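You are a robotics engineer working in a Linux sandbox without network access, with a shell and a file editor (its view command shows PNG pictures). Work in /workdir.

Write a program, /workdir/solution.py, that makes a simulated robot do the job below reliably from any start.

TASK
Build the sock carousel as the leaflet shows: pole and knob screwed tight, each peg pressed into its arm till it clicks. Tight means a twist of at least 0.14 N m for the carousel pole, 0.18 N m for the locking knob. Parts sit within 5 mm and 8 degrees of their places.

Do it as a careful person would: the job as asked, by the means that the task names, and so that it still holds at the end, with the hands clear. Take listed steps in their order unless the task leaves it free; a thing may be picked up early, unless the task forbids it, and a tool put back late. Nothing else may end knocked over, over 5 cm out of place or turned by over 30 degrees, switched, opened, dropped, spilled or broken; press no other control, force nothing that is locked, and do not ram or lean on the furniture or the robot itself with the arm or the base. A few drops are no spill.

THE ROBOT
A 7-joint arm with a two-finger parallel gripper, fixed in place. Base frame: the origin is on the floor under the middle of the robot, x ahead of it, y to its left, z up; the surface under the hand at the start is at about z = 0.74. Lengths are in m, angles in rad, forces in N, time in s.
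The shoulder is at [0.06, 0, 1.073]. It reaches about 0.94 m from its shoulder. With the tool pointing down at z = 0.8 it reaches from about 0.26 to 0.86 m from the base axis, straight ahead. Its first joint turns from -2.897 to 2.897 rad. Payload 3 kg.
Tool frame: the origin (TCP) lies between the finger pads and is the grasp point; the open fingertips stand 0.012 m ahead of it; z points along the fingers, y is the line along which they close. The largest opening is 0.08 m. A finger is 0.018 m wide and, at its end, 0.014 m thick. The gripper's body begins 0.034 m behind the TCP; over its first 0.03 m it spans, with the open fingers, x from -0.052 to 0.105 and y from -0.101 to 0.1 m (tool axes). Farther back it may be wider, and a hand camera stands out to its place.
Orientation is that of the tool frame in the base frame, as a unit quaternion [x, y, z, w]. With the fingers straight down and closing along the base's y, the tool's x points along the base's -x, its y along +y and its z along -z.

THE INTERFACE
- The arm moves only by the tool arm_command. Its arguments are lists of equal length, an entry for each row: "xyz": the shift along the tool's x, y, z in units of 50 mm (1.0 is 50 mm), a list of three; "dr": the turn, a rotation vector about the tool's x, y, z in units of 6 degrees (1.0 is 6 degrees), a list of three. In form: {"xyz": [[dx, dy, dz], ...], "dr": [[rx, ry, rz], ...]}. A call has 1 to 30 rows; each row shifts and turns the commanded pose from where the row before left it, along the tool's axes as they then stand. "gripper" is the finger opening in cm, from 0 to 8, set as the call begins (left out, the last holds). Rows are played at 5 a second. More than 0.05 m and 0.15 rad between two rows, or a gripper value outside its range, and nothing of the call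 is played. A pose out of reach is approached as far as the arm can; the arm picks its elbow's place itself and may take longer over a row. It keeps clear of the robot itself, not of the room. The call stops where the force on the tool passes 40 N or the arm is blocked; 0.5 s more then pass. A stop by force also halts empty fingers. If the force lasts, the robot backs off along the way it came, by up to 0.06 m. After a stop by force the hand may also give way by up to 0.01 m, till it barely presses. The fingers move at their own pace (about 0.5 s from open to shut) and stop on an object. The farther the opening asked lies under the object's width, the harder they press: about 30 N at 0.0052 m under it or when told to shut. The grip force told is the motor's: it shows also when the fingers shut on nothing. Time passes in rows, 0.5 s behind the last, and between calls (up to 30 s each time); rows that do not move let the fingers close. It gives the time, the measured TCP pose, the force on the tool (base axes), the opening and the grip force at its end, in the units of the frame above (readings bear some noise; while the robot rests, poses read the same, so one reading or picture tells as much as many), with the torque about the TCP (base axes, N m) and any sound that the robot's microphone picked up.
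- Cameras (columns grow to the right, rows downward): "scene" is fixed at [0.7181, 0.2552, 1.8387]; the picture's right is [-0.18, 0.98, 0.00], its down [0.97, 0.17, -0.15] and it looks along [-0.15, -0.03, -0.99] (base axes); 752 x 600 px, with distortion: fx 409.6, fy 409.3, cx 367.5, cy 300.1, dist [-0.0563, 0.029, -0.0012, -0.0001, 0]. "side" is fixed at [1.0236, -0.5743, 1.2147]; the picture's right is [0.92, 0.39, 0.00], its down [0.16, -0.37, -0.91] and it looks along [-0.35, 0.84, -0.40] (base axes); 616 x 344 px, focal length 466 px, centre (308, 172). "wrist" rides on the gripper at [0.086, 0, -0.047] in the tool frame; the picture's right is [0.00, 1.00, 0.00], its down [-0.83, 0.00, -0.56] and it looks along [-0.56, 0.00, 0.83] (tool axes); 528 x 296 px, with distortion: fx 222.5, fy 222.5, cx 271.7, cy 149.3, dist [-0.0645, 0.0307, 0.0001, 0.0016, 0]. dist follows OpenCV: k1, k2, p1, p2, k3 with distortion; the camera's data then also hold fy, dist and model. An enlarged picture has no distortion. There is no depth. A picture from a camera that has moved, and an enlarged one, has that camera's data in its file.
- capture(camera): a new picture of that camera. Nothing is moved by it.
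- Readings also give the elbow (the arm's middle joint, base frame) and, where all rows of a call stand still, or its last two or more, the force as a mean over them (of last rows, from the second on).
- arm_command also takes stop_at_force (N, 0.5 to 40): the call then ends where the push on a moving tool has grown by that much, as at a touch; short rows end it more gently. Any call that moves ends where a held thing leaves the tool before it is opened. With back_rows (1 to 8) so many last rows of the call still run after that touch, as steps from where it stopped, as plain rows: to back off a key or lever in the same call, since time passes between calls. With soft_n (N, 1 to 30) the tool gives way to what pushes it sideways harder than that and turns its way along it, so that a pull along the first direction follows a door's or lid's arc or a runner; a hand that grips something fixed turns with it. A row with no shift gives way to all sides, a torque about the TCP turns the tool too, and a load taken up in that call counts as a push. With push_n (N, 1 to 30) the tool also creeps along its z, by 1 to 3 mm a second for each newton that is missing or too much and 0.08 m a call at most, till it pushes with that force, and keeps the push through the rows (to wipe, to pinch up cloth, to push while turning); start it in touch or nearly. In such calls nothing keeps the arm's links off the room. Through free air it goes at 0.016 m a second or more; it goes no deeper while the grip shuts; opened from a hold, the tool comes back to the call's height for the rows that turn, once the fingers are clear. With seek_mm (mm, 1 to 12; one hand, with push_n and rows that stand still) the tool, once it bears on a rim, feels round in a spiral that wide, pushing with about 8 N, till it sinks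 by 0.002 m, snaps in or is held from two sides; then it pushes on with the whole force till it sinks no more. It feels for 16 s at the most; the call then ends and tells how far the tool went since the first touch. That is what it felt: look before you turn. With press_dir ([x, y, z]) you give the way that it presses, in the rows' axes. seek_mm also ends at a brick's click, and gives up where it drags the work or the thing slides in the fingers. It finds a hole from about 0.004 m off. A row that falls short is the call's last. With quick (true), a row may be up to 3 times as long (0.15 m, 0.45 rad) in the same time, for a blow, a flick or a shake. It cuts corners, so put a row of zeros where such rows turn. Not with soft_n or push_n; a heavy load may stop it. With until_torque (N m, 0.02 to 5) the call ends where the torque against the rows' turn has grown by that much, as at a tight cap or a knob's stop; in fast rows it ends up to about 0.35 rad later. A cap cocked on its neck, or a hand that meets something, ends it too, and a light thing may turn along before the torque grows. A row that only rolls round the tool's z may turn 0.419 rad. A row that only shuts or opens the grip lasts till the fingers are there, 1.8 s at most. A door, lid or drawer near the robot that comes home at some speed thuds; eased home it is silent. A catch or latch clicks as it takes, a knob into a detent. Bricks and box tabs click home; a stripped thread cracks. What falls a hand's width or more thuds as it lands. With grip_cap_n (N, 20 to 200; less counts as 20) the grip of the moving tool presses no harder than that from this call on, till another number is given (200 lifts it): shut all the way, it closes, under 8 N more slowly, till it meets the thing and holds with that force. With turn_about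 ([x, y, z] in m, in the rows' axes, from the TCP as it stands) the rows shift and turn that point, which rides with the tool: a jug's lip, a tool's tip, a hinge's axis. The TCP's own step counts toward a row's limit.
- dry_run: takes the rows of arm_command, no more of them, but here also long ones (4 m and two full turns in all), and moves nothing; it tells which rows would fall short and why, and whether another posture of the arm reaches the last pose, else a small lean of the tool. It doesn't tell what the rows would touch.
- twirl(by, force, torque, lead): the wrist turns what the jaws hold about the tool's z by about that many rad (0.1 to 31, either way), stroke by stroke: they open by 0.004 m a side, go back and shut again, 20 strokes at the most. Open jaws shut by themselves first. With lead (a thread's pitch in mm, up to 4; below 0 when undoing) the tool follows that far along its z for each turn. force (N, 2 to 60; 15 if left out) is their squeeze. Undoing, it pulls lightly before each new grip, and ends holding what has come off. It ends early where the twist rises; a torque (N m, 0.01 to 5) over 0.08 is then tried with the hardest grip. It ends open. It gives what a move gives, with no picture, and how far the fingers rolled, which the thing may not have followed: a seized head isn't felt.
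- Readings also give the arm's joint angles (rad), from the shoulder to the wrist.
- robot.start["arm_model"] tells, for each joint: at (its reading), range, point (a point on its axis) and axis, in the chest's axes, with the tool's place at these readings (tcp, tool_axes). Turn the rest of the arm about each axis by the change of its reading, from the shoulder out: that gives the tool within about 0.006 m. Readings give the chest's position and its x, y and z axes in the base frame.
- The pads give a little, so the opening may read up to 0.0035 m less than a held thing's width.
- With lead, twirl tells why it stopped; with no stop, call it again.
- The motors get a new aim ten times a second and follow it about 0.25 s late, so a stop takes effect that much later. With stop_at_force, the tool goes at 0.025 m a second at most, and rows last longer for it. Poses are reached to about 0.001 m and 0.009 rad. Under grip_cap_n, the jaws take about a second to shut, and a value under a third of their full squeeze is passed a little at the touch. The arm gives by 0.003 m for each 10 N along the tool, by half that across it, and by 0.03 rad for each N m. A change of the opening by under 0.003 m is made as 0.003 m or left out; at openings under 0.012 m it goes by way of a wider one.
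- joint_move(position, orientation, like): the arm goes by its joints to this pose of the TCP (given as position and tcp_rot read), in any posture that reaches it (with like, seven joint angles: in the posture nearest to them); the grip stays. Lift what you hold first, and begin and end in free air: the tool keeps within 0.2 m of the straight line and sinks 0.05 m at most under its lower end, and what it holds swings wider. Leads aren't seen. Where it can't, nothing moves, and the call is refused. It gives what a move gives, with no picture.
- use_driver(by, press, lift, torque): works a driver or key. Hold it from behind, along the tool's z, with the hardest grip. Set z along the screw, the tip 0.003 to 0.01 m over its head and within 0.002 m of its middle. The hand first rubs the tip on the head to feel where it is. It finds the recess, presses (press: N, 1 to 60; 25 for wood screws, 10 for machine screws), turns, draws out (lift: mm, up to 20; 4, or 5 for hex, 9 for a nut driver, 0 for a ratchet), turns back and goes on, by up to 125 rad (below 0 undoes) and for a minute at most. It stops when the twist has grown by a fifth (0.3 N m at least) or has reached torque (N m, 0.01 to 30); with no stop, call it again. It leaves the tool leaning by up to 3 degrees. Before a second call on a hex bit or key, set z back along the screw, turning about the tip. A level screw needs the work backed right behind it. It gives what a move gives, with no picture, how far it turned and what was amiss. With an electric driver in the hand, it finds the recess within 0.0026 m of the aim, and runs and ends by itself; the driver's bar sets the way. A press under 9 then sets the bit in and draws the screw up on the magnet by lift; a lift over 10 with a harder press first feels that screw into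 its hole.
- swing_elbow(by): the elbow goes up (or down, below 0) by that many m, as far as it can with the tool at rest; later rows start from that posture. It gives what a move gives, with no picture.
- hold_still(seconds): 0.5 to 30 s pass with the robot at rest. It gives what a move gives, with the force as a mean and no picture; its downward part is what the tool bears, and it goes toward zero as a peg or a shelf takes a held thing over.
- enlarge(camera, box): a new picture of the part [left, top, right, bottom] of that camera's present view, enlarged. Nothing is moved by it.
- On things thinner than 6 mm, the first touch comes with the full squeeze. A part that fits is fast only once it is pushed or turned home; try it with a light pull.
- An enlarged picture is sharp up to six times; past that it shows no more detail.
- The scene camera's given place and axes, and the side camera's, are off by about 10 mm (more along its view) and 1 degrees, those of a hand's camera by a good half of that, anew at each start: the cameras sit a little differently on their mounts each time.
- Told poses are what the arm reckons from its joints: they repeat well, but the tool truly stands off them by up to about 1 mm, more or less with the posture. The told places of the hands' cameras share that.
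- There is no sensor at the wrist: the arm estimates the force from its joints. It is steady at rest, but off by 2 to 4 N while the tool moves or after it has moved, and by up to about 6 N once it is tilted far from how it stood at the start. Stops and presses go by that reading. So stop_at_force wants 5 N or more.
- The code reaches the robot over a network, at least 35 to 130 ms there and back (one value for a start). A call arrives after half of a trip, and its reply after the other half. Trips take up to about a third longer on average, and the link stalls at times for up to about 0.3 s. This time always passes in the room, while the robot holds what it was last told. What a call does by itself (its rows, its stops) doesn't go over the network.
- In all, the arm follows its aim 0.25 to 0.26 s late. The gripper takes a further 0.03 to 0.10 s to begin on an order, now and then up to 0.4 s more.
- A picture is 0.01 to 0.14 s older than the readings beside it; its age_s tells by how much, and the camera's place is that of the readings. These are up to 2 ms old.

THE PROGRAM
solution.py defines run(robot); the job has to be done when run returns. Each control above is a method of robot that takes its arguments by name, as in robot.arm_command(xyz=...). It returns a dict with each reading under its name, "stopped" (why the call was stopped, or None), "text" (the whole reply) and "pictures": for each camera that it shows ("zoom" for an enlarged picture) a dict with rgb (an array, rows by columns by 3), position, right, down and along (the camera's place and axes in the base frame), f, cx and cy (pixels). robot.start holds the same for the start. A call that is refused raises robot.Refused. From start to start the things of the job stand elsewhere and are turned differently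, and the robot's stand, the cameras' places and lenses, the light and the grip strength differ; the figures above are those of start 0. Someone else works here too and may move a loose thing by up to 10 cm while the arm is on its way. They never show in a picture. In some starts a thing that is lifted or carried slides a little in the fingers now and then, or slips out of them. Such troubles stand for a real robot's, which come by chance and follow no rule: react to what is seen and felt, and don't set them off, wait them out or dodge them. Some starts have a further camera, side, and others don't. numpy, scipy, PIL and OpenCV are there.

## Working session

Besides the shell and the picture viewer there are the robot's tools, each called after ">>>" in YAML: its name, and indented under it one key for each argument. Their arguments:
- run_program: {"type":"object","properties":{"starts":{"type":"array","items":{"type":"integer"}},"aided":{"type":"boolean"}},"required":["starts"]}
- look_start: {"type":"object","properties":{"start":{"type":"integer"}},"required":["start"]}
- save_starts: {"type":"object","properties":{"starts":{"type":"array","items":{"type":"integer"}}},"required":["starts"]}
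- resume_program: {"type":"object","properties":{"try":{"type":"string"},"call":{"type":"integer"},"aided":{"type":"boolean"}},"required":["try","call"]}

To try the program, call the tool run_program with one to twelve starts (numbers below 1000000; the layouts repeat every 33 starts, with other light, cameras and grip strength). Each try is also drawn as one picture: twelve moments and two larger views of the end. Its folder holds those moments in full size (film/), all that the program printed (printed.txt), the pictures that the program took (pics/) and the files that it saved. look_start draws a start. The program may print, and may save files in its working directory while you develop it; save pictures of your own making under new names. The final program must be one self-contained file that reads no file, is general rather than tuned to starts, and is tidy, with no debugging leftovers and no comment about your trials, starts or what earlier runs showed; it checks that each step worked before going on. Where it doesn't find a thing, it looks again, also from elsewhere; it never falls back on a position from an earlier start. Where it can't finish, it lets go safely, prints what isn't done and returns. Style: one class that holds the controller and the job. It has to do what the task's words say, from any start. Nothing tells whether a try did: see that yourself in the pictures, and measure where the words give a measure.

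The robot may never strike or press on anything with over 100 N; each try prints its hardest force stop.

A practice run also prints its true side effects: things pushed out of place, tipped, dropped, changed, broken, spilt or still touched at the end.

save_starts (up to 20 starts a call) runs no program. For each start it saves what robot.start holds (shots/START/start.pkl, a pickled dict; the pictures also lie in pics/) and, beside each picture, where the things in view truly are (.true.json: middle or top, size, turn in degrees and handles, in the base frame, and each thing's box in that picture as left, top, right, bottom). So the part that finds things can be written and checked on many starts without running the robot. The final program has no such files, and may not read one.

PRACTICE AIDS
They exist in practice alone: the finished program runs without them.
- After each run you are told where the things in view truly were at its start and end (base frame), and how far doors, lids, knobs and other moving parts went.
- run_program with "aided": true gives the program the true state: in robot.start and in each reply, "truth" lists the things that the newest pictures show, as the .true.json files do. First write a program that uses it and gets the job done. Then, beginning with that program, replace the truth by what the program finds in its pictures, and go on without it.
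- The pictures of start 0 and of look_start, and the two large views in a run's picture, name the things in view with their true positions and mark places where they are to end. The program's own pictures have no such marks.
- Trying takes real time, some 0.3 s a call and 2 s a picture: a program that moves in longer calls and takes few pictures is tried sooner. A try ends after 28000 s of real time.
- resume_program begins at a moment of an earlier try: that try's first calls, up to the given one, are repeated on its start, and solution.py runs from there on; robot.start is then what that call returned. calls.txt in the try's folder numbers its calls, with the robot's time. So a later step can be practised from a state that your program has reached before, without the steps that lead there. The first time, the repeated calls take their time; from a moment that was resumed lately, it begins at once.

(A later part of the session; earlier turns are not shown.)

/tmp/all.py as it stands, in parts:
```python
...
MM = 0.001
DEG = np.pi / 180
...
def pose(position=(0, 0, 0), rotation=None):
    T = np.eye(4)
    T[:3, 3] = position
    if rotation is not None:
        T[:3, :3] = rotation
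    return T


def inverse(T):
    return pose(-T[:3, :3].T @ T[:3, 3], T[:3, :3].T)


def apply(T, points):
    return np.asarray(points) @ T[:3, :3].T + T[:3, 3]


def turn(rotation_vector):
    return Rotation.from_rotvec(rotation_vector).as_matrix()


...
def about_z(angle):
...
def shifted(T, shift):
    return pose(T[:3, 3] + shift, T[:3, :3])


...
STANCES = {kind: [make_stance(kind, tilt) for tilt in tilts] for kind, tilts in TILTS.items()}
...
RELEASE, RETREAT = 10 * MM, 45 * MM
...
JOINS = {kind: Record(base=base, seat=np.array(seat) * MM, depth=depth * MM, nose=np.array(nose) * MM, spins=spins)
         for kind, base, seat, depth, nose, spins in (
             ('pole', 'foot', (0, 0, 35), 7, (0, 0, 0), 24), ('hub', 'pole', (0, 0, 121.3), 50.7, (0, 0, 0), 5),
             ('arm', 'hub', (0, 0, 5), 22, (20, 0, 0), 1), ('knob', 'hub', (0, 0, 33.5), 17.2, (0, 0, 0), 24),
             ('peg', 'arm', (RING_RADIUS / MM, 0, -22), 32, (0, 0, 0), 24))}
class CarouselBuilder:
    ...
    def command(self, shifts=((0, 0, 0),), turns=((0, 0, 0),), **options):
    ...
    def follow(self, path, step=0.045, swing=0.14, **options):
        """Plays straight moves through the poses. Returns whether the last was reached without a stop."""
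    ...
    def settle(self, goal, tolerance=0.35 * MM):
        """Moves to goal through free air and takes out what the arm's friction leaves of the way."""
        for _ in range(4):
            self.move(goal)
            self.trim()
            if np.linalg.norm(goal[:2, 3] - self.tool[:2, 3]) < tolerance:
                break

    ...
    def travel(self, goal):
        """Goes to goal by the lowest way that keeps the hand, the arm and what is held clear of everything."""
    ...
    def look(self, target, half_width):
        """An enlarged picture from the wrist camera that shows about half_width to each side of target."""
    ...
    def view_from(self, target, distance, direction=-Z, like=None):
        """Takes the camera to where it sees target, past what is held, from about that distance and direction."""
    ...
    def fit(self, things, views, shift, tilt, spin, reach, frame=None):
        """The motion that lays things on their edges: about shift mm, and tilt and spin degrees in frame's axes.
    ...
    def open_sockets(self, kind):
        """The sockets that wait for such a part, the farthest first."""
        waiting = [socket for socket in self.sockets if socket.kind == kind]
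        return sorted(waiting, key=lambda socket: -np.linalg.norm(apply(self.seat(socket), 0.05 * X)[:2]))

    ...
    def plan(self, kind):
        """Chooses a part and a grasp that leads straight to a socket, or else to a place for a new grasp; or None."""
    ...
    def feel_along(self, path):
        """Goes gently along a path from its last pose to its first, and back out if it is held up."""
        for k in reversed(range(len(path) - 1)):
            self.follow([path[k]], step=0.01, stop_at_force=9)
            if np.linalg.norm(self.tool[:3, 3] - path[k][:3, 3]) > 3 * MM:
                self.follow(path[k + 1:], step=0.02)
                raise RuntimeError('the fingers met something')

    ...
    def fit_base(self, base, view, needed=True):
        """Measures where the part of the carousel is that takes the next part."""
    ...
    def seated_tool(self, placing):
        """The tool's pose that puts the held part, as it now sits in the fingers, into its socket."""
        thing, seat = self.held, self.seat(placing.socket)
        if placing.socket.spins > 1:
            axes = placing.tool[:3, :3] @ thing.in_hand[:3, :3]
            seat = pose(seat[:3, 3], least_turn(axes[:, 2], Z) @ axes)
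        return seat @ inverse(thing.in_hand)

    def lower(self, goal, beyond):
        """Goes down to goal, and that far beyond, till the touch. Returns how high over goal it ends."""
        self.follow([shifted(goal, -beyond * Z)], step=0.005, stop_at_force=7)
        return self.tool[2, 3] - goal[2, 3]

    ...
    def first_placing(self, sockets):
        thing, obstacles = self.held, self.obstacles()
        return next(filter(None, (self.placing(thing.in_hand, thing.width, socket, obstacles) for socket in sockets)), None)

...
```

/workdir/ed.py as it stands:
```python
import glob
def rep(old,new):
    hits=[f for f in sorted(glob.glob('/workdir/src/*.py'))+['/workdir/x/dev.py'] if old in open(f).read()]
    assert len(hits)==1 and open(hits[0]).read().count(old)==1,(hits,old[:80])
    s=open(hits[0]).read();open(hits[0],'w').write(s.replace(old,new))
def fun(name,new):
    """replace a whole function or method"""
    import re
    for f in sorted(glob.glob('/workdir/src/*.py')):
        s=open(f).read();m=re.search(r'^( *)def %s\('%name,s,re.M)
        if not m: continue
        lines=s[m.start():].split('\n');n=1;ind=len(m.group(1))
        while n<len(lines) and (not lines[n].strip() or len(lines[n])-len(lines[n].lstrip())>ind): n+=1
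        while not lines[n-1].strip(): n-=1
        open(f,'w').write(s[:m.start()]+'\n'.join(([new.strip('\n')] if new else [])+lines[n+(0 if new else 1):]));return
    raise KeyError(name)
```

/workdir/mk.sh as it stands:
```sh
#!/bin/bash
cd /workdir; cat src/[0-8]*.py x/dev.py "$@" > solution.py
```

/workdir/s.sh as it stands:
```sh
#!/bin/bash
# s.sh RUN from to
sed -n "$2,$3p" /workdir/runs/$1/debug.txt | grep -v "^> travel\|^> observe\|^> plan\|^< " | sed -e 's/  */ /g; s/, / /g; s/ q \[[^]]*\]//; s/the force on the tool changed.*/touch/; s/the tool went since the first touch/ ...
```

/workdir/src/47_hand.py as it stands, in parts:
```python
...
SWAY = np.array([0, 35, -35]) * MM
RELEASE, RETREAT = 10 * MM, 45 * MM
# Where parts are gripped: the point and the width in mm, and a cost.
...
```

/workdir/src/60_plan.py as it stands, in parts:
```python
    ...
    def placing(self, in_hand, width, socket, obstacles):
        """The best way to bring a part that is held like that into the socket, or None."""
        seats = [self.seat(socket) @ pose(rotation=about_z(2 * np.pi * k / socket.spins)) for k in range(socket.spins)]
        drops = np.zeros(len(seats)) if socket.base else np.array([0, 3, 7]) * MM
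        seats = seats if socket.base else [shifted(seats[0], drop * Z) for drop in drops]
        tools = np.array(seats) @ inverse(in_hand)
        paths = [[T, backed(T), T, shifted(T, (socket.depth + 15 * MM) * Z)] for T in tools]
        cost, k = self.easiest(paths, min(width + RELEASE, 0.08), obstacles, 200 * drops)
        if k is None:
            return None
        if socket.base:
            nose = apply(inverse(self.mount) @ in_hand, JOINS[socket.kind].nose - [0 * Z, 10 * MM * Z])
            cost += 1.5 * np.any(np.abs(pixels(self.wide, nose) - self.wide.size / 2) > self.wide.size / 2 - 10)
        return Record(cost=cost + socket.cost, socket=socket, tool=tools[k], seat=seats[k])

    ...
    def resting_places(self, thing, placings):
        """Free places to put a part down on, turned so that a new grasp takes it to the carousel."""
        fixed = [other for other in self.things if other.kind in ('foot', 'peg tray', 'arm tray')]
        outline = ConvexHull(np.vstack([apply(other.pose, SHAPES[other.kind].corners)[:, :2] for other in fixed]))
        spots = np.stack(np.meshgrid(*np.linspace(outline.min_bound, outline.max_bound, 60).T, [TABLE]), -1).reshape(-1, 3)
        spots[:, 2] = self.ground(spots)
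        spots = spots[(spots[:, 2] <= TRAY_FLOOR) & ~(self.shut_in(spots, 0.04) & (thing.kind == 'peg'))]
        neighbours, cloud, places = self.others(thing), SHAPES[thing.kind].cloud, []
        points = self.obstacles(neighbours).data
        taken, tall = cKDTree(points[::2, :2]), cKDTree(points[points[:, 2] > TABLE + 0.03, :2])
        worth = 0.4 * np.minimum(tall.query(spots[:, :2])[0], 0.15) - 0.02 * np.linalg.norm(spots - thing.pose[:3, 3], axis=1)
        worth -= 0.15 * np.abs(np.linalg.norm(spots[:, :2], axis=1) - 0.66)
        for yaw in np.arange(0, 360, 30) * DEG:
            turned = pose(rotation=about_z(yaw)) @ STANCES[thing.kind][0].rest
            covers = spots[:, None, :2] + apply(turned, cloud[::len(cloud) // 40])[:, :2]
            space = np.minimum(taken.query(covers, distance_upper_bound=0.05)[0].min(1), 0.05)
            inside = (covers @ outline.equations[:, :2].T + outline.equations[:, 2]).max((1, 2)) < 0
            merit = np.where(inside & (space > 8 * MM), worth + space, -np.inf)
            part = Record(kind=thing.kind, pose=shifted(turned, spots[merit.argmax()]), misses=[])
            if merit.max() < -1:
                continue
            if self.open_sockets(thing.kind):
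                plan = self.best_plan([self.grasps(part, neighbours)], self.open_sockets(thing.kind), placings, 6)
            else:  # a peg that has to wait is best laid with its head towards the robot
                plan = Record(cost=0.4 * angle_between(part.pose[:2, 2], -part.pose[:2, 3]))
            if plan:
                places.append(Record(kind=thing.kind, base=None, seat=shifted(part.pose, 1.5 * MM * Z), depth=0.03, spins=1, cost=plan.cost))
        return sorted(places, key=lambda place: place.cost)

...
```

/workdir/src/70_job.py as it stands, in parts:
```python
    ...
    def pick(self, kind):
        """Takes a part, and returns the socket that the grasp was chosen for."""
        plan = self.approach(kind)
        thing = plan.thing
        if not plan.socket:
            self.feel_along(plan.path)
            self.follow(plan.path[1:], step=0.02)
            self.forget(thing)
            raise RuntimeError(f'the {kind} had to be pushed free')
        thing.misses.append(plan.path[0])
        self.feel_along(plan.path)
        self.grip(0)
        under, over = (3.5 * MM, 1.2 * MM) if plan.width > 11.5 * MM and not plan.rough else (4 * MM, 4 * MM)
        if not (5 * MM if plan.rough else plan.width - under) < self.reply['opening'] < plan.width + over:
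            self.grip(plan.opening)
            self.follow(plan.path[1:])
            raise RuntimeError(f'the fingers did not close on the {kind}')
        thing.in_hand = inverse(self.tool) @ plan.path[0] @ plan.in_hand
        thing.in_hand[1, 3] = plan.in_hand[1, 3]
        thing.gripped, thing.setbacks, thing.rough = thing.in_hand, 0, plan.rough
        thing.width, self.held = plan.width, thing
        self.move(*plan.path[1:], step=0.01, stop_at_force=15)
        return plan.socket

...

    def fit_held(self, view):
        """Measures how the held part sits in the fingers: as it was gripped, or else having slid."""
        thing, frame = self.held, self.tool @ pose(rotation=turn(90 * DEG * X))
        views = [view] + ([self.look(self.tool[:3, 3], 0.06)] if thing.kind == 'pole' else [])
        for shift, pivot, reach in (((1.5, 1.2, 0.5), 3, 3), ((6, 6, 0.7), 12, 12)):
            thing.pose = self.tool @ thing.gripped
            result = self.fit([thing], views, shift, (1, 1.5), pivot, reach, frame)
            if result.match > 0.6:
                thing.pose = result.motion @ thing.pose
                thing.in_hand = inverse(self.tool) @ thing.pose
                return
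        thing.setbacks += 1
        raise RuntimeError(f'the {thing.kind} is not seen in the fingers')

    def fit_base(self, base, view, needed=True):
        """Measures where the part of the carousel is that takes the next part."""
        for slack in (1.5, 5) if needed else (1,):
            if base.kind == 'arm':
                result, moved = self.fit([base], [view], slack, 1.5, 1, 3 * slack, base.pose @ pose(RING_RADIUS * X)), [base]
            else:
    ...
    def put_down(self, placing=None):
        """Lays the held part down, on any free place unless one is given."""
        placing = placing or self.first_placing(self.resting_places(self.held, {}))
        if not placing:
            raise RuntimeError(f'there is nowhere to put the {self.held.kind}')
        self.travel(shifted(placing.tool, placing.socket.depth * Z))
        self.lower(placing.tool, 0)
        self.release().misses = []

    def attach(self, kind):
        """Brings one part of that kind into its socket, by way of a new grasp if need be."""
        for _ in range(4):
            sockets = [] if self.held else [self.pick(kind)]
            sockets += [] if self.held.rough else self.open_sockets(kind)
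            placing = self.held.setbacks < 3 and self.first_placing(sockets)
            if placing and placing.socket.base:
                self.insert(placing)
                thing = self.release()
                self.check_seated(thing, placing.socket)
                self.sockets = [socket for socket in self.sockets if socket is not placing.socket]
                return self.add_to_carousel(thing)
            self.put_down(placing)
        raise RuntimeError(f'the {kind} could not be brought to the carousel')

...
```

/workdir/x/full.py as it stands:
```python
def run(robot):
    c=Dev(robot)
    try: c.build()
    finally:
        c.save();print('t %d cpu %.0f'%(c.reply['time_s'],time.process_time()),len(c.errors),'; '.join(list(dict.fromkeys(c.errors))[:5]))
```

View /workdir/v/a.png

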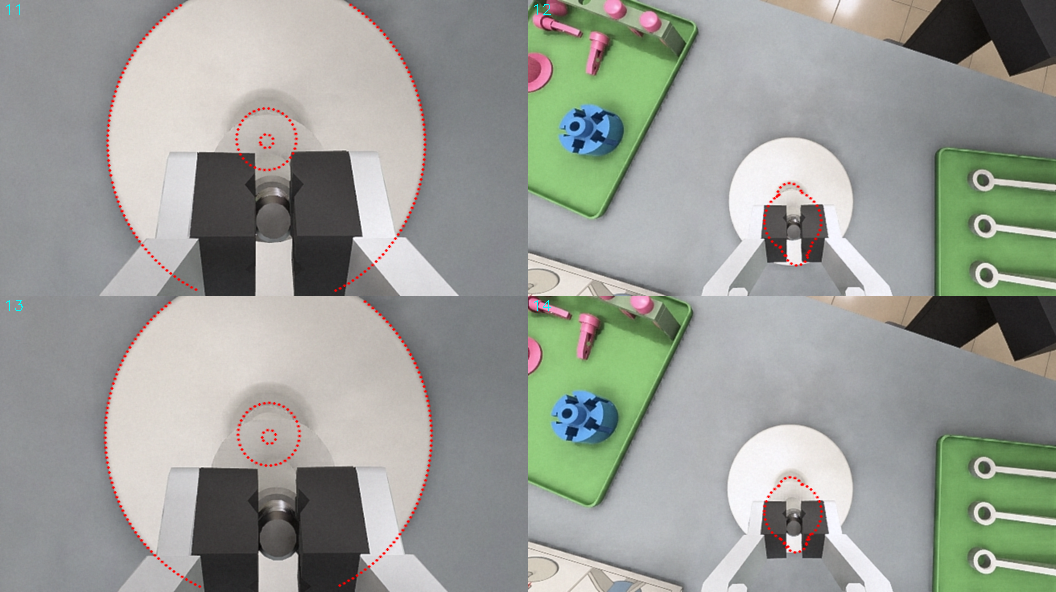

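```bash
cd /workdir && grep -l "left the tool" runs/*/debug.txt runs/*/printed.txt | tr '\n' ' '; cat > /tmp/e.py <<'E'
from ed import *
fun('fit_held','''
    def fit_held(self, view):
        """Measures how the held part sits in the fingers: as it was gripped, or else having slid."""
        thing, frame = self.held, self.tool @ pose(rotation=turn(90 * DEG * X))
        views = [view] + ([self.look(self.tool[:3, 3], 0.06)] if thing.kind == 'pole' else [])
        for shift, pivot, reach, least_match in (((1.5, 1.2, 0.5), 3, 3, 0.78), ((6, 6, 0.7), 12, 12, 0.65)):
            thing.pose = self.tool @ thing.gripped
            result = self.fit([thing], views, shift, (1, 1.5), pivot, reach, frame)
            if result.match > least_match:
                thing.pose = result.motion @ thing.pose
                thing.in_hand = inverse(self.tool) @ thing.pose
                return
        thing.setbacks += 1
        raise RuntimeError(f'the {thing.kind} is not seen in the fingers')

    def well_held(self):
        """Whether the held part is fit to go on as it is held. If not, it is laid down and taken anew."""
        return not self.held.rough and self.held.setbacks < 3 and abs(self.reply['opening'] - self.held.opening) < 2 * MM
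''')
fun('insert','''
    def line_up(self, placing):
        """Brings the held part over its socket and lines it up by sight. Returns the tool's pose that seats it."""
        thing, base, join = self.held, placing.socket.base, JOINS[self.held.kind]
        in_sight = self.in_sight(base, shifted(placing.tool, (join.depth + 15 * MM) * Z))
        if not in_sight:
            mouth = apply(placing.seat, join.nose + join.depth * Z)
            self.view_from(mouth, 0.17, like=placing.tool)
            self.fit_base(base, self.look(mouth, 0.07))
        path = [shifted(self.seated_tool(placing), (join.depth + gap) * Z) for gap in (15 * MM, HOVER)]
        self.travel(path[1])
        self.feel_along(path)
        for gap, tolerance in ((8 * MM, 3 * MM), (3 * MM, 0.35 * MM)):
            view = self.look(apply(thing.pose, join.nose), 0.06)
            self.fit_held(view)
            self.fit_base(base, view, in_sight)
            goal = self.seated_tool(placing)
            self.settle(shifted(goal, (join.depth + gap) * Z), tolerance)
        return goal

    def insert(self, placing):
        """Lets the held part into its socket, feeling for the hole if need be; lifts it clear if that fails."""
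        thing, beyond = self.held, 0 if self.held.kind == 'peg' else 3 * MM
        thing.setbacks, self.clicks = thing.setbacks + 1, 0
        try:
            goal = self.line_up(placing)
            if self.lower(goal, beyond) > 3.5 * MM:
                down = (self.aim[:3, :3].T @ -Z).tolist()
                self.command([(0, 0, 0)] * 2, [(0, 0, 0)] * 2, push_n=6, seek_mm=3, press_dir=down)
                goal[:2, 3] = self.tool[:2, 3]
                if self.lower(goal, beyond) > 3.5 * MM:
                    raise RuntimeError(f'the {thing.kind} does not go in')
        except RuntimeError:
            rise = placing.tool[2, 3] + placing.socket.depth + HOVER - self.aim[2, 3]
            self.follow([shifted(self.aim, max(0, rise) * Z)], step=0.005)
            raise
''')
rep("(socket.depth + 15 * MM) * Z)] for T in tools]","(socket.depth + HOVER) * Z)] for T in tools]")
rep("RELEASE, RETREAT = 10 * MM, 45 * MM","RELEASE, RETREAT, HOVER = 10 * MM, 45 * MM, 35 * MM")
rep("self.travel(shifted(placing.tool, placing.socket.depth * Z))","self.travel(shifted(placing.tool, (placing.socket.depth + HOVER) * Z))")
rep("depth=0.03, spins=1","depth=0.01, spins=1")
rep('''            sockets += [] if self.held.rough else self.open_sockets(kind)
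            placing = self.held.setbacks < 3 and self.first_placing(sockets)
''','''            placing = self.first_placing([socket for socket in sockets + self.open_sockets(kind) if not socket.base or self.well_held()])
''')
rep("thing.width, self.held = plan.width, thing","thing.width, thing.opening, self.held = plan.width, self.reply['opening'], thing")
rep('''        for yaw in np.arange(0, 360, 30) * DEG:
            turned = pose(rotation=about_z(yaw)) @ STANCES[thing.kind][0].rest
''','''        stances = [pose(rotation=about_z(yaw)) @ STANCES[thing.kind][0].rest for yaw in np.arange(0, 360, 30) * DEG]
        for turned in stances + [np.eye(4)] * int(thing.kind == 'pole' and thing.pose[2, 2] > 0.9):
''')
E
PYTHONPATH=$PYTHONPATH:. python3 /tmp/e.py; ./mk.sh x/full.py; python3 -c "import solution"; grep -h "plan none\|plan shove\|> slide\|stage" runs/027_start{0,7,18}/debug.txt | awk '{$1=$1};1' | cut -c1-100
```

```text
runs/026_start5/debug.txt runs/027_start17/debug.txt runs/027_start18/debug.txt runs/027_start4/debug.txt runs/015_start16/printed.txt plan pole [913. 119. 758.] c3.7 slant 15 lean 0 w22 o31 stage 2 in_hand [43.8 0. -4.4]
plan pole [913. 118. 759.] c2.9 slant 15 lean 0 w22 o31 stage 2 in_hand [43.8 0. -4.2]
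plan peg [919. 9. 754.] c6.1 slant 38 lean 0 w25 o34 rough stage 2 in_hand [-42.5 24.6 -12.1]
plan peg [918. 11. 757.] c4.5 slant 38 lean 0 w25 o39 rough stage 2 in_hand [-42.9 24.5 -11.3]
plan peg [940. 54. 756.] c2.8 slant 31 lean -6 w22 o36 stage 2 in_hand [40.8 0.8 42.2]
plan peg [940. 53. 756.] c2.3 slant 30 lean 0 w22 o36 stage 2 in_hand [41.4 0. 39.9]
plan none [array([862., -35., 754.])]
> slide peg tray
plan peg [790. 18. 754.] c3.7 slant 23 lean 0 w22 o36 stage 3 in_hand [-50.5 0. -4. ]
plan peg [790. 18. 753.] c3.0 slant 23 lean 0 w22 o36 stage 3 in_hand [-50. 0. -5.7]
> slide peg tray
plan peg [714. 43. 754.] c5.4 slant 15 lean 0 w24 o38 rough stage 3 in_hand [ 4.6 -47.5 23.2]
plan peg [714. 42. 754.] c5.2 slant 15 lean 0 w24 o38 rough stage 3 in_hand [ 4.6 -47.5 23.2]
plan pole [ 840. -108. 758.] c2.2 slant 8 lean 0 w22 o36 stage 2 in_hand [79.4 0. -6.6]
plan pole [ 840. -108. 761.] c1.5 slant 8 lean 0 w22 o36 stage 2 in_hand [ 79.2 0. -11.5]
plan peg [ 928. -182. 750.] c5.0 slant 39 lean -10 w24 o38 rough stage 2 in_hand [-12.9 -44.5 26.8]
plan peg [ 929. -181. 753.] c3.7 slant 38 lean 0 w60 o74 rough stage 2 in_hand [ -4.3 -30. 11.6]
plan peg [ 662. -202. 754.] c4.2 slant 23 lean 0 w21 o35 rough stage 3 in_hand [37.1 12.5 -2.7]
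plan peg [ 662. -198. 755.] c4.8 slant 30 lean 0 w21 o35 rough stage 3 in_hand [-32.9 -12.7 -8.5]
plan peg [ 661. -199. 756.] c4.9 slant 30 lean 0 w21 o35 rough stage 3 in_hand [-32.4 -12.6 -9.2]
```

>>> run_program:
  starts: [8,12,13,14,15,16,19,5]

```text
start 8: the program ran to its end; ended at 1341 s after 532 calls; force stops 2, the hardest at 40 N; side effects: none; picture: runs/028_start8/film.png
truly, at the start (base frame, m): weighted carousel foot middle [0.51, 0.287, 0.761], turned 120.0 degrees; slotted hub middle [0.723, 0.342, 0.76], turned -131.0 degrees; carousel arm middle [0.164, 0.362, 0.755], turned -52.0 degrees; carousel arm middle [0.208, 0.397, 0.755], turned -52.0 degrees; carousel arm middle [0.251, 0.432, 0.755], turned -52.0 degrees; carousel arm middle [0.295, 0.467, 0.755], turned -52.0 degrees; carousel arm middle [0.339, 0.501, 0.755], turned -52.0 degrees; carousel pole middle [0.886, 0.16, 0.83], turned -33.0 degrees; locking knob middle [0.752, 0.097, 0.76], turned -108.0 degrees; swivel peg middle [0.632, 0.079, 0.777], turned -33.0 degrees; swivel peg middle [0.675, 0.052, 0.777], turned -33.0 degrees; swivel peg middle [0.856, 0.059, 0.752], turned -115.0 degrees; swivel peg middle [0.839, 0.014, 0.753], turned 54.0 degrees; swivel peg middle [0.82, 0.136, 0.752], turned 121.0 degrees
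truly, at the end (base frame, m): weighted carousel foot middle [0.507, 0.286, 0.761], turned 117.0 degrees; slotted hub middle [0.507, 0.286, 0.91], turned -140.0 degrees; carousel arm middle [0.527, 0.365, 0.902], turned 76.0 degrees; carousel arm middle [0.437, 0.329, 0.902], turned 148.0 degrees; carousel arm middle [0.537, 0.209, 0.903], turned -68.0 degrees; carousel arm middle [0.589, 0.291, 0.902], turned 4.0 degrees; carousel arm middle [0.556, 0.359, 0.751], turned 142.0 degrees; carousel pole middle [0.507, 0.286, 0.856], turned 143.0 degrees; locking knob middle [0.751, 0.096, 0.76], turned -108.0 degrees; swivel peg middle [0.632, 0.078, 0.777], turned -32.0 degrees; swivel peg middle [0.675, 0.051, 0.777], turned -32.0 degrees; swivel peg middle [0.856, 0.06, 0.752], turned -115.0 degrees; swivel peg middle [0.839, 0.014, 0.752], turned 42.0 degrees; swivel peg middle [0.819, 0.136, 0.752], turned 122.0 degrees; green peg tray middle [0.773, 0.114, 0.767], turned -32.0 degrees
The carousel is not finished, for the hand does not get at the arm. Still to be fitted: arm, knob, peg, peg, peg, peg, peg.
t 1340 cpu 313 14 check_seated@363: the arm has not stayed in its place; pick@442: the fingers met something; pick@600: the hand does not get at the arm; view_from@612: there is no place to look from; pick@750: the hand does not get at the arm

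start 12: the program ran to its end; ended at 968 s after 411 calls; force stops 0; side effects: none; picture: runs/028_start12/film.png
truly, at the start (base frame, m): weighted carousel foot middle [0.598, 0.294, 0.761], turned -176.0 degrees; slotted hub middle [0.778, 0.214, 0.764], turned 78.0 degrees; carousel arm middle [0.315, 0.307, 0.755], turned -7.0 degrees; carousel arm middle [0.322, 0.363, 0.755], turned -7.0 degrees; carousel arm middle [0.329, 0.418, 0.755], turned -7.0 degrees; carousel arm middle [0.336, 0.474, 0.755], turned -7.0 degrees; carousel arm middle [0.344, 0.53, 0.755], turned -7.0 degrees; carousel pole middle [0.907, 0.092, 0.759], turned 55.0 degrees; locking knob middle [0.853, 0.142, 0.76], turned 68.0 degrees; swivel peg middle [0.648, 0.072, 0.777], turned -34.0 degrees; swivel peg middle [0.69, 0.044, 0.777], turned -34.0 degrees; swivel peg middle [0.869, 0.019, 0.756], turned 130.0 degrees; swivel peg middle [0.81, 0.056, 0.752], turned 165.0 degrees; swivel peg middle [0.885, -0.054, 0.748], turned 154.0 degrees; green arm tray middle [0.329, 0.418, 0.746], turned -7.0 degrees
truly, at the end (base frame, m): weighted carousel foot middle [0.598, 0.293, 0.761], turned -176.0 degrees; slotted hub middle [0.598, 0.293, 0.91], turned 64.0 degrees; carousel arm middle [0.634, 0.367, 0.904], turned 65.0 degrees; carousel arm middle [0.68, 0.283, 0.904], turned -6.0 degrees; carousel arm middle [0.613, 0.212, 0.904], turned -80.0 degrees; carousel arm middle [0.539, 0.35, 0.904], turned 137.0 degrees; carousel arm middle [0.526, 0.255, 0.904], turned -152.0 degrees; carousel pole middle [0.598, 0.293, 0.856], turned -45.0 degrees; locking knob middle [0.598, 0.293, 0.933], turned -95.0 degrees; swivel peg middle [0.734, 0.277,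 0.885], turned 32.0 degrees; swivel peg middle [0.658, 0.416, 0.885], turned 121.0 degrees; swivel peg middle [0.478, 0.229, 0.885], turned 18.0 degrees; swivel peg middle [0.623, 0.158, 0.885], turned -46.0 degrees; swivel peg middle [0.499, 0.387, 0.885], turned 31.0 degrees
The carousel is built.
t 967 cpu 87 0

start 13: the program ran to its end; ended at 1264 s after 516 calls; force stops 0; side effects: none; picture: runs/028_start13/film.png
truly, at the start (base frame, m): weighted carousel foot middle [0.339, 0.63, 0.761], turned -44.0 degrees; slotted hub middle [0.6, 0.587, 0.764], turned -23.0 degrees; carousel arm middle [0.068, 0.563, 0.755], turned -7.0 degrees; carousel arm middle [0.075, 0.619, 0.755], turned -7.0 degrees; carousel arm middle [0.081, 0.674, 0.755], turned -7.0 degrees; carousel arm middle [0.088, 0.73, 0.755], turned -7.0 degrees; carousel arm middle [0.095, 0.785, 0.755], turned -7.0 degrees; carousel pole middle [0.71, 0.46, 0.759], turned -81.0 degrees; locking knob middle [0.637, 0.486, 0.76], turned -2.0 degrees; swivel peg middle [0.524, 0.4, 0.777], turned -2.0 degrees; swivel peg middle [0.574, 0.398, 0.777], turned -2.0 degrees; swivel peg middle [0.686, 0.364, 0.756], turned 73.0 degrees; swivel peg middle [0.667, 0.43, 0.752], turned -180.0 degrees; swivel peg middle [0.725, 0.547, 0.752], turned -106.0 degrees; green arm tray middle [0.081, 0.674, 0.746], turned -7.0 degrees
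truly, at the end (base frame, m): weighted carousel foot middle [0.34, 0.629, 0.761], turned -46.0 degrees; slotted hub middle [0.34, 0.629, 0.91], turned 35.0 degrees; carousel arm middle [0.315, 0.707, 0.904], turned 108.0 degrees; carousel arm middle [0.407, 0.677, 0.904], turned 36.0 degrees; carousel arm middle [0.406, 0.58, 0.904], turned -36.0 degrees; carousel arm middle [0.258, 0.629, 0.904], turned -180.0 degrees; carousel arm middle [0.315, 0.551, 0.904], turned -107.0 degrees; carousel pole middle [0.34, 0.629, 0.856], turned 26.0 degrees; locking knob middle [0.34, 0.629, 0.933], turned -144.0 degrees; swivel peg middle [0.45, 0.548, 0.885], turned -128.0 degrees; swivel peg middle [0.298, 0.759, 0.885], turned 51.0 degrees; swivel peg middle [0.203, 0.629, 0.885], turned 134.0 degrees; swivel peg middle [0.298, 0.499, 0.885], turned -23.0 degrees; swivel peg middle [0.451, 0.709, 0.885], turned -52.0 degrees
The carousel is built.
t 1263 cpu 233 6 insert@403: the arm is not seen in the fingers; insert@407: the arm is not seen in the fingers; insert@450: the arm is not seen in the fingers; insert@455: the arm is not seen in the fingers; insert@520: the arm does not go in

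start 14: the program ran to its end; ended at 867 s after 406 calls; force stops 0; side effects: none; picture: runs/028_start14/film.png
truly, at the start (base frame, m): weighted carousel foot middle [0.486, 0.475, 0.761], turned 98.0 degrees; slotted hub middle [0.699, 0.322, 0.764], turned -42.0 degrees; carousel arm middle [0.179, 0.573, 0.755], turned -42.0 degrees; carousel arm middle [0.217, 0.615, 0.755], turned -42.0 degrees; carousel arm middle [0.254, 0.657, 0.755], turned -42.0 degrees; carousel arm middle [0.291, 0.699, 0.755], turned -42.0 degrees; carousel arm middle [0.329, 0.74, 0.755], turned -42.0 degrees; carousel pole middle [0.798, 0.253, 0.83], turned -42.0 degrees; locking knob middle [0.728, 0.189, 0.76], turned 136.0 degrees; swivel peg middle [0.535, 0.214, 0.777], turned -42.0 degrees; swivel peg middle [0.572, 0.18, 0.777], turned -42.0 degrees; swivel peg middle [0.689, 0.238, 0.752], turned 81.0 degrees; swivel peg middle [0.815, 0.218, 0.753], turned 155.0 degrees; swivel peg middle [0.739, 0.275, 0.752], turned 65.0 degrees; green arm tray middle [0.254, 0.657, 0.746], turned -42.0 degrees
truly, at the end (base frame, m): weighted carousel foot middle [0.486, 0.475, 0.761], turned 94.0 degrees; slotted hub middle [0.486, 0.475, 0.91], turned 83.0 degrees; carousel arm middle [0.567, 0.491, 0.904], turned 11.0 degrees; carousel arm middle [0.527, 0.403, 0.904], turned -61.0 degrees; carousel arm middle [0.496, 0.556, 0.904], turned 83.0 degrees; carousel arm middle [0.412, 0.509, 0.904], turned 155.0 degrees; carousel arm middle [0.43, 0.415, 0.904], turned -133.0 degrees; carousel pole middle [0.486, 0.475, 0.856], turned -15.0 degrees; locking knob middle [0.486, 0.475, 0.933], turned 137.0 degrees; swivel peg middle [0.62, 0.501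, 0.885], turned 86.0 degrees; swivel peg middle [0.503, 0.611, 0.885], turned 31.0 degrees; swivel peg middle [0.553, 0.356, 0.885], turned -29.0 degrees; swivel peg middle [0.393, 0.375, 0.885], turned -120.0 degrees; swivel peg middle [0.362, 0.532, 0.885], turned 104.0 degrees
The carousel is built.
t 866 cpu 87 0

start 15: the program ran to its end; ended at 1200 s after 478 calls; force stops 0; side effects: none; picture: runs/028_start15/film.png
truly, at the start (base frame, m): weighted carousel foot middle [0.605, 0.447, 0.761], turned 180.0 degrees; slotted hub middle [0.831, 0.305, 0.764], turned 141.0 degrees; carousel arm middle [0.294, 0.485, 0.755], turned -33.0 degrees; carousel arm middle [0.324, 0.532, 0.755], turned -33.0 degrees; carousel arm middle [0.355, 0.579, 0.755], turned -33.0 degrees; carousel arm middle [0.385, 0.626, 0.755], turned -33.0 degrees; carousel arm middle [0.416, 0.673, 0.755], turned -33.0 degrees; carousel pole middle [0.88, 0.236, 0.759], turned 6.0 degrees; locking knob middle [0.829, 0.143, 0.76], turned -167.0 degrees; swivel peg middle [0.675, 0.196, 0.777], turned -36.0 degrees; swivel peg middle [0.715, 0.167, 0.777], turned -36.0 degrees; swivel peg middle [0.851, 0.046, 0.757], turned -36.0 degrees; swivel peg middle [0.9, 0.18, 0.752], turned 59.0 degrees; swivel peg middle [0.801, 0.071, 0.757], turned 54.0 degrees
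truly, at the end (base frame, m): weighted carousel foot middle [0.605, 0.447, 0.761], turned 180.0 degrees; slotted hub middle [0.605, 0.447, 0.91], turned 150.0 degrees; carousel arm middle [0.687, 0.455, 0.904], turned 5.0 degrees; carousel arm middle [0.533, 0.489, 0.904], turned 150.0 degrees; carousel arm middle [0.624, 0.527, 0.904], turned 76.0 degrees; carousel arm middle [0.637, 0.372, 0.904], turned -66.0 degrees; carousel arm middle [0.544, 0.392, 0.904], turned -137.0 degrees; carousel pole middle [0.605, 0.447, 0.856], turned -42.0 degrees; locking knob middle [0.605, 0.447, 0.933], turned -110.0 degrees; swivel peg middle [0.638, 0.58, 0.885], turned -148.0 degrees; swivel peg middle [0.741, 0.46, 0.885], turned 35.0 degrees; swivel peg middle [0.486, 0.516, 0.885], turned -142.0 degrees; swivel peg middle [0.659, 0.322, 0.885], turned -54.0 degrees; swivel peg middle [0.504, 0.355, 0.885], turned -35.0 degrees
The carousel is built.
t 1199 cpu 256 1 survey@30: the foot and the trays were not all found

start 16: the program ran to its end; ended at 1070 s after 414 calls; force stops 0; side effects: none; picture: runs/028_start16/film.png
truly, at the start (base frame, m): weighted carousel foot middle [0.45, 0.385, 0.761], turned 40.0 degrees; slotted hub middle [0.736, 0.283, 0.764], turned 16.0 degrees; carousel arm middle [0.104, 0.447, 0.755], turned -45.0 degrees; carousel arm middle [0.143, 0.487, 0.755], turned -45.0 degrees; carousel arm middle [0.183, 0.526, 0.755], turned -45.0 degrees; carousel arm middle [0.223, 0.566, 0.755], turned -45.0 degrees; carousel arm middle [0.262, 0.605, 0.755], turned -45.0 degrees; carousel pole middle [0.806, 0.201, 0.83], turned -44.0 degrees; locking knob middle [0.705, 0.187, 0.76], turned -147.0 degrees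; swivel peg middle [0.542, 0.17, 0.777], turned -44.0 degrees; swivel peg middle [0.578, 0.136, 0.777], turned -44.0 degrees; swivel peg middle [0.789, 0.119, 0.759], turned 48.0 degrees; swivel peg middle [0.789, 0.066, 0.749], turned -30.0 degrees; swivel peg middle [0.672, 0.079, 0.752], turned 81.0 degrees; green arm tray middle [0.183, 0.526, 0.746], turned -45.0 degrees
truly, at the end (base frame, m): weighted carousel foot middle [0.45, 0.385, 0.761], turned 39.0 degrees; slotted hub middle [0.45, 0.385, 0.91], turned 14.0 degrees; carousel arm middle [0.494, 0.315, 0.904], turned -58.0 degrees; carousel arm middle [0.374, 0.416, 0.904], turned 158.0 degrees; carousel arm middle [0.397, 0.322, 0.904], turned -130.0 degrees; carousel arm middle [0.457, 0.467, 0.904], turned 86.0 degrees; carousel arm middle [0.53, 0.404, 0.904], turned 14.0 degrees; carousel pole middle [0.45, 0.385, 0.856], turned -178.0 degrees; locking knob middle [0.45, 0.385, 0.933], turned 14.0 degrees; swivel peg middle [0.583, 0.417, 0.885], turned 151.0 degrees; swivel peg middle [0.461, 0.521, 0.885], turned -161.0 degrees; swivel peg middle [0.324, 0.437, 0.885], turned 99.0 degrees; swivel peg middle [0.522, 0.269, 0.885], turned -172.0 degrees; swivel peg middle [0.362, 0.281, 0.885], turned -38.0 degrees
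The carousel is built.
t 1069 cpu 236 0

start 19: the program ran to its end; ended at 870 s after 398 calls; force stops 0; side effects: none; picture: runs/028_start19/film.png
truly, at the start (base frame, m): weighted carousel foot middle [0.511, 0.243, 0.761], turned 66.0 degrees; slotted hub middle [0.759, 0.134, 0.764], turned -13.0 degrees; carousel arm middle [0.212, 0.365, 0.755], turned -39.0 degrees; carousel arm middle [0.247, 0.409, 0.755], turned -39.0 degrees; carousel arm middle [0.282, 0.453, 0.755], turned -39.0 degrees; carousel arm middle [0.317, 0.496, 0.755], turned -39.0 degrees; carousel arm middle [0.352, 0.54, 0.755], turned -39.0 degrees; carousel pole middle [0.833, -0.023, 0.759], turned 107.0 degrees; locking knob middle [0.771, 0.001, 0.76], turned -81.0 degrees; swivel peg middle [0.608, 0.052, 0.777], turned -58.0 degrees; swivel peg middle [0.634, 0.009, 0.777], turned -58.0 degrees; swivel peg middle [0.839, 0.027, 0.752], turned -118.0 degrees; swivel peg middle [0.714, -0.067, 0.752], turned 179.0 degrees; swivel peg middle [0.699, -0.144, 0.759], turned 17.0 degrees; green arm tray middle [0.282, 0.453, 0.746], turned -39.0 degrees
truly, at the end (base frame, m): weighted carousel foot middle [0.511, 0.242, 0.761], turned 65.0 degrees; slotted hub middle [0.512, 0.242, 0.91], turned -74.0 degrees; carousel arm middle [0.534, 0.163, 0.904], turned -74.0 degrees; carousel arm middle [0.443, 0.197, 0.904], turned -147.0 degrees; carousel arm middle [0.594, 0.239, 0.904], turned -2.0 degrees; carousel arm middle [0.447, 0.293, 0.904], turned 143.0 degrees; carousel arm middle [0.54, 0.319, 0.904], turned 70.0 degrees; carousel pole middle [0.511, 0.242, 0.856], turned 14.0 degrees; locking knob middle [0.511, 0.242, 0.933], turned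 178.0 degrees; swivel peg middle [0.559, 0.37, 0.885], turned 164.0 degrees; swivel peg middle [0.648, 0.237, 0.885], turned 143.0 degrees; swivel peg middle [0.404, 0.326, 0.885], turned 65.0 degrees; swivel peg middle [0.398, 0.167, 0.885], turned 16.0 degrees; swivel peg middle [0.548, 0.111, 0.885], turned -30.0 degrees
The carousel is built.
t 869 cpu 97 1 travel@697: the peg is not in the fingers

start 5: the program ran to its end; ended at 1583 s after 541 calls; force stops 0; side effects: none; picture: runs/028_start5/film.png
truly, at the start (base frame, m): weighted carousel foot middle [0.581, 0.304, 0.761], turned 55.0 degrees; slotted hub middle [0.809, 0.149, 0.764], turned 135.0 degrees; carousel arm middle [0.287, 0.369, 0.755], turned -22.0 degrees; carousel arm middle [0.309, 0.421, 0.755], turned -22.0 degrees; carousel arm middle [0.33, 0.473, 0.755], turned -22.0 degrees; carousel arm middle [0.351, 0.525, 0.755], turned -22.0 degrees; carousel arm middle [0.372, 0.577, 0.755], turned -22.0 degrees; carousel pole middle [0.961, 0.075, 0.83], turned -132.0 degrees; locking knob middle [0.893, 0.032, 0.76], turned -71.0 degrees; swivel peg middle [0.689, 0.048, 0.777], turned -38.0 degrees; swivel peg middle [0.729, 0.017, 0.777], turned -38.0 degrees; swivel peg middle [0.84, -0.023, 0.752], turned 147.0 degrees; swivel peg middle [0.794, 0.035, 0.752], turned 61.0 degrees; swivel peg middle [0.839, -0.075, 0.752], turned 95.0 degrees; green peg tray middle [0.833, 0.07, 0.767], turned -38.0 degrees
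truly, at the end (base frame, m): weighted carousel foot middle [0.578, 0.303, 0.761], turned 50.0 degrees; slotted hub middle [0.578, 0.303, 0.91], turned -147.0 degrees; carousel arm middle [0.601, 0.224, 0.904], turned -74.0 degrees; carousel arm middle [0.514, 0.355, 0.904], turned 140.0 degrees; carousel arm middle [0.66, 0.299, 0.904], turned -3.0 degrees; carousel arm middle [0.509, 0.257, 0.904], turned -146.0 degrees; carousel arm middle [0.608, 0.38, 0.904], turned 68.0 degrees; carousel pole middle [0.578, 0.303, 0.856], turned 45.0 degrees; locking knob middle [0.578, 0.303, 0.933], turned -146.0 degrees; swivel peg middle [0.628, 0.43, 0.885], turned 135.0 degrees; swivel peg middle [0.714, 0.296, 0.885], turned -24.0 degrees; swivel peg middle [0.472, 0.39, 0.885], turned 143.0 degrees; swivel peg middle [0.616, 0.172, 0.885], turned -54.0 degrees; swivel peg middle [0.464, 0.227, 0.885], turned 137.0 degrees; green peg tray middle [0.831, 0.07, 0.767], turned -37.0 degrees
The carousel is built.
t 1582 cpu 464 8 pick@280: the hand does not get at the arm; view_from@292: there is no place to look from; pick@305: the hand does not get at the arm; pick@935: the peg is not in the fingers; pick@1047: the peg is not in the fingers
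```

```bash
cd /workdir; n=$(grep -n "^! check_seated" runs/028_start8/debug.txt | head -1 | cut -d: -f1); ./s.sh 028_start8 $((n-32)) $((n+1)); ./s.sh 028_start8 $((n+1)) $((n+420)) | grep "^!\|plan\|found\|40 N\|limit" | head -20
```

```text
 fit arm [36] match [0.91] n 88 [ 3.8 -9.1 0.2] [-0.7 -0.6 0.1 -0. ] at [291.7 562.1 738.5] tilt 1.2
 fit arm [36] match [0.96] n 52 [ 4.9 -8.6 0.2] [-0.8 -0.3 1. -0. ] at [153.1 451.8 738.8] tilt 1.2
 plan arm [341. 500. 749.] c0.9 slant 15 lean 0 w7 o21 2 in_hand [44.1 0.1 30.4]
 .144 341.0 [323.2 522. 816.6] F [0.2 -0.6 -0.3] Mz -0.14 o 0.021
 .145 344.2 [323.7 522.6 758.2] F [0.9 -0.6 0.7] Mz 0.06 o 0.021 stopped in row 7: touch
 .146 345.1 [323.6 522.6 758.4] F [0.9 -0.7 0.5] Mz -0.03 o 0.007
 .147 348.0 [322.8 522.2 816.4] F [-0.6 -1.0 -0.2] Mz -0.03 o 0.007
> insert
 .148 353.4 [521.4 334.2 973.1] F [0.7 -0.6 0.2] Mz 0.03 o 0.007
 .149 354.8 [521.7 334.2 952.2] F [1.0 -0.6 1.5] Mz 0.11 o 0.007
look 37
 fit arm [37] match [0.42] n 45 [ 2.3 0.9 -0. ] [-0. 0. 2.5 0. ] at [507. 283.4 931. ] tilt 2.4
 fit arm [37] match [0.73] n 41 [-2. -6.3 -0. ] [ 0. -0.1 -1.6 0. ] at [508.4 288. 940.3] tilt 1.7
 fit hub [37] match [0.82] n 215 [-0.8 0.2 0.1] [-0. 0. 0.4 0. ] at [506.2 285.3 891.7] tilt 0.1
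 .151 355.6 [519.6 331.8 942.8] F [0.2 -0.3 5.5] Mz -0.05 o 0.007
look 38
 fit arm [38] match [0.52] n 42 [ 1.7 0.7 -0. ] [ 0.1 -0.4 2. 0. ] at [506.1 281.7 920.8] tilt 3.2
 fit arm [38] match [0.74] n 38 [-1.4 -3.8 -0.1] [ 0.1 -0.1 -8.1 0. ] at [505.9 282.9 933.5] tilt 6.9
 fit hub [38] match [0.83] n 214 [-0.1 -0.4 -0.2] [-0. 0. 0.3 0. ] at [506.1 284.9 891.5] tilt 0.1
 .153 356.5 [520. 333. 940.] F [-0.3 -0.1 9.6] Mz -0.05 o 0.007
 .154 357.2 [520. 333.1 938.6] F [1.1 1.1 10.0] Mz -0.03 o 0.007
 .155 358.0 [519.9 332.8 938.1] F [1.1 2.7 9.5] Mz -0.03 o 0.007
 .156 358.7 [519.6 332.9 937.4] F [1.5 3.6 9.9] Mz -0.04 o 0.007
 .157 360.5 [519.1 332.6 907.6] F [2.8 3.2 7.4] Mz 0.16 o 0.007
> release
 .158 361.9 [518.9 332.9 907. ] F [0.9 -1.1 0.8] Mz 0.09 o 0.017
 .159 363.1 [519.8 337. 947. ] F [2.0 -0.7 -0.1] Mz 0.05 o 0.017
> check_seated arm arm
look 39
 fit arm [39] match [0.27] n 99 [ 1.1 -0.6 -0.4] [-0.7 1.2 -0.1 -0. ] at [507.1 284.2 899. ] tilt 4.6
! check_seated RuntimeError('the arm has not stayed in its place')
@ 160 advance arm 1
 plan arm [249. 427. 749.] c1.9 slant 0 lean 0 w7 o21 2 in_hand [49.7 -0.2 18. ]
 found arm [165.7 355.6 748.3] tilt 1 merit 1.66
 plan arm [166. 356. 748.] c1.0 slant 0 lean 0 w7 o21 2 in_hand [50.2 -0.1 19.4]
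 plan arm [169. 360. 748.] c0.7 slant 0 lean 0 w7 o21 2 in_hand [50.2 -0.1 19.1]
 plan arm [258. 436. 749.] c1.5 slant 0 lean 0 w7 o21 2 in_hand [-49.6 0.1 15.2]
 plan arm [252. 435. 749.] c1.1 slant 0 lean 0 w7 o21 2 in_hand [-49.6 0.1 15.5]
 .187 410.6 [232.4 457.9 756. ] F [-0.3 -1.4 2.3] Mz -0.02 o 0.0213 stopped in row 7: the force on the tool passed its limit at 40 N (the readings are from after the stop
 plan arm [206. 399. 749.] c1.9 slant 0 lean 0 w7 o21 2 in_hand [-49.7 0.3 14.9]
 plan arm [208. 400. 749.] c1.5 slant 0 lean 0 w7 o21 2 in_hand [-49.7 0.3 15.1]
 .209 441.4 [188.5 421.5 756.2] F [1.0 -0.8 0.6] Mz 0.07 o 0.021 stopped in row 6: the force on the tool passed its limit at 40 N (the readings are from after the stop); 
! pick RuntimeError('the fingers met something')
 plan arm [208. 400. 749.] c2.3 slant 0 lean 0 w7 o21 2 in_hand [-49.7 0.3 23.6]
 plan arm [208. 400. 749.] c2.3 slant 0 lean 0 w7 o21 2 in_hand [-49.7 0.3 23.7]
 found arm [1244.7 -66.8 748.6] tilt 0 merit 1.48
 plan none [array([1245. -67. 749.])]
 plan none [array([1245. -67. 749.])]
! pick RuntimeError('the hand does not get at the arm')
! view_from RuntimeError('there is no place to look from')
```

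```bash
cd /workdir && n=$(grep -n "^! insert" runs/028_start13/debug.txt | head -1 | cut -d: -f1); ./s.sh 028_start13 $((n-22)) $((n+260)) | grep -v "^ \.\|^look\|^@\|> attach\|> insert\|peg tray\|> view" | grep -v "fit arm.* 74[34]\." | cut -c1-130 | head -50
```

```text
 fit arm [26] match [1.] n 92 [0.7 1.6 0.1] [-0.4 -0.9 -0.5 0. ] at [ 6.3 741.6 742.7] tilt 1.0
 fit arm [26] match [1.] n 70 [0.5 1.1 0. ] [-0.2 -0.8 -0.2 0. ] at [ -0.8 685. 742.9] tilt 0.8
 fit arm [26] match [1.] n 80 [0.2 0.2 0.1] [-0.1 -0.8 0.3 0. ] at [ -7.9 628.6 742.9] tilt 0.8
 fit arm [26] match [0.95] n 75 [0.1 0.4 0.1] [-0.2 -0.8 -0. 0. ] at [-15. 572.3 742.9] tilt 0.9
 plan arm [ 71. 619. 753.] c0.4 slant 0 lean 0 w7 o21 2 in_hand [49.8 -0. 20.7]
 fit arm [27] match [0.61] n 33 [-0.9 -0.8 -0.1] [ 0. 0. -1.9 0. ] at [339.3 630.6 936. ] tilt 1.8
 fit arm [27] match [0.64] n 33 [-1.4 -1.3 -0. ] [ 0. 0.2 -0.3 -0. ] at [340.1 631.2 935.2] tilt 0.2
! insert RuntimeError('the arm is not seen in the fingers')
 fit arm [28] match [0.64] n 33 [-0.9 -0.6 0. ] [ 0. -0.1 -1.9 0. ] at [339.4 630.6 936.3] tilt 1.8
 fit arm [28] match [0.64] n 33 [-1. -1.1 0. ] [ 0.1 0.1 -0.9 -0. ] at [339.7 630.9 935.9] tilt 0.8
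! insert RuntimeError('the arm is not seen in the fingers')
> put_down
> release
> pick arm
 plan arm [371. 463. 750.] c0.5 slant 0 lean 0 w7 o21 2 in_hand [50. -0. 20.2]
 fit arm [29] match [1.] n 81 [1. 0.9 0. ] [-0.2 0.2 -0.1 -0. ] at [440.8 503.4 740.8] tilt 0.5
 fit arm [29] match [0.95] n 20 [-0.4 1.9 0. ] [ 0. -0.1 1.1 0. ] at [-15.5 572.7 742.8] tilt 0.9
 plan arm [372. 463. 750.] c0.5 slant 0 lean 0 w7 o21 2 in_hand [49.9 -0. 20.4]
 fit arm [30] match [0.62] n 32 [-0.3 -0.2 0.2] [-0. -0.3 -0.2 -0. ] at [339.9 630.4 935. ] tilt 0.1
 fit arm [30] match [0.94] n 32 [-1.5 -0.7 0.3] [-0.1 -0.5 5.2 -0. ] at [342.7 632.1 931. ] tilt 5.4
 fit hub [30] match [0.93] n 236 [-1.1 1.6 -0.4] [-0. -0. -0. -0.] at [338. 628.9 891.6] tilt 0.0
 fit arm [31] match [0.62] n 34 [-0.6 -0.1 0.1] [ 0. -0.1 -1.3 -0. ] at [335. 627.6 932.5] tilt 6.1
 fit arm [31] match [0.61] n 33 [-1.7 0.9 0.1] [ 0. -0.2 -1.7 -0. ] at [335.8 628. 931.7] tilt 6.5
! insert RuntimeError('the arm is not seen in the fingers')
 fit arm [32] match [0.66] n 35 [-0.7 -0.3 -0.1] [ 0. -0. -1.3 0. ] at [335.4 627.4 939.3] tilt 6.2
 fit arm [32] match [0.64] n 33 [-1.9 0.7 -0.1] [ 0. -0.2 -1.4 0. ] at [336.4 627.9 938.4] tilt 6.4
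! insert RuntimeError('the arm is not seen in the fingers')
> put_down
> release
> pick arm
 plan arm [387. 471. 753.] c1.5 slant 0 lean 0 w7 o21 2 in_hand [49.9 0. 20.5]
 plan arm [390. 473. 752.] c1.4 slant 0 lean 0 w7 o21 2 in_hand [50.1 0. 16.6]
 fit arm [34] match [0.79] n 33 [0.4 0.5 0. ] [-0. 0.4 2. -0. ] at [338.2 629.6 931.2] tilt 1.8
 fit hub [34] match [0.93] n 228 [ 0.1 0. -0. ] [-0. -0. -0.6 -0. ] at [337.9 629. 891.6] tilt 0.0
 fit arm [35] match [0.76] n 33 [0.5 0.7 0.3] [-0.1 -0.4 1.8 -0. ] at [338. 629.1 927.3] tilt 0.3
 fit arm [35] match [0.85] n 33 [-2.6 -1.5 0.4] [-0.1 -0.3 9.4 -0. ] at [342.9 632.4 922.9] tilt 7.4
 fit hub [35] match [0.93] n 239 [-0.3 -0.5 -0.2] [-0. 0. -0. -0.] at [338.4 628.9 891.5] tilt 0.0
! insert RuntimeError('the arm does not go in')
 fit arm [36] match [0.91] n 35 [ 0.2 0.3 -0. ] [ 0. 0.4 1.9 -0. ] at [334. 627.2 939.2] tilt 7.7
 fit hub [36] match [0.91] n 216 [ 0.3 -0.1 0.1] [-0. -0. 0.4 0. ] at [338.4 629.2 891.6] tilt 0.0
 fit arm [37] match [0.73] n 33 [0.4 0.4 0.2] [-0.1 -0.4 1.7 -0. ] at [339.2 628.6 926.8] tilt 0.3
 fit arm [37] match [0.87] n 31 [-2.5 0.6 0.2] [-0.1 -0.3 5.9 -0. ] at [342.8 631. 922.9] tilt 3.9
 fit hub [37] match [0.93] n 238 [-0.5 0.4 -0.2] [-0. -0. 0. 0.] at [338.2 628.6 891.4] tilt 0.0
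! insert RuntimeError('the arm does not go in')
 fit arm [38] match [0.77] n 35 [0. 0.6 0.1] [ 0. 0.5 -0.2 -0. ] at [333.9 627.8 938.8] tilt 5.8
 fit arm [38] match [0.79] n 34 [-1.8 2.5 0. ] [ 0. 0.2 -1.4 -0. ] at [335.1 628.5 937.7] tilt 7.0
 fit hub [38] match [0.9] n 222 [ 0.6 -0.8 0.2] [-0. -0. 1.8 0. ] at [338.8 629.4 891.6] tilt 0.0
 fit arm [39] match [0.88] n 34 [0. 0.5 0.1] [ 0. 0.6 0.6 -0. ] at [338. 628.7 926.7] tilt 2.0
 fit hub [39] match [0.93] n 232 [ 0.3 0.2 -0.1] [-0. -0. 0. 0.] at [338.5 629.7 891.4] tilt 0.0
> release
```

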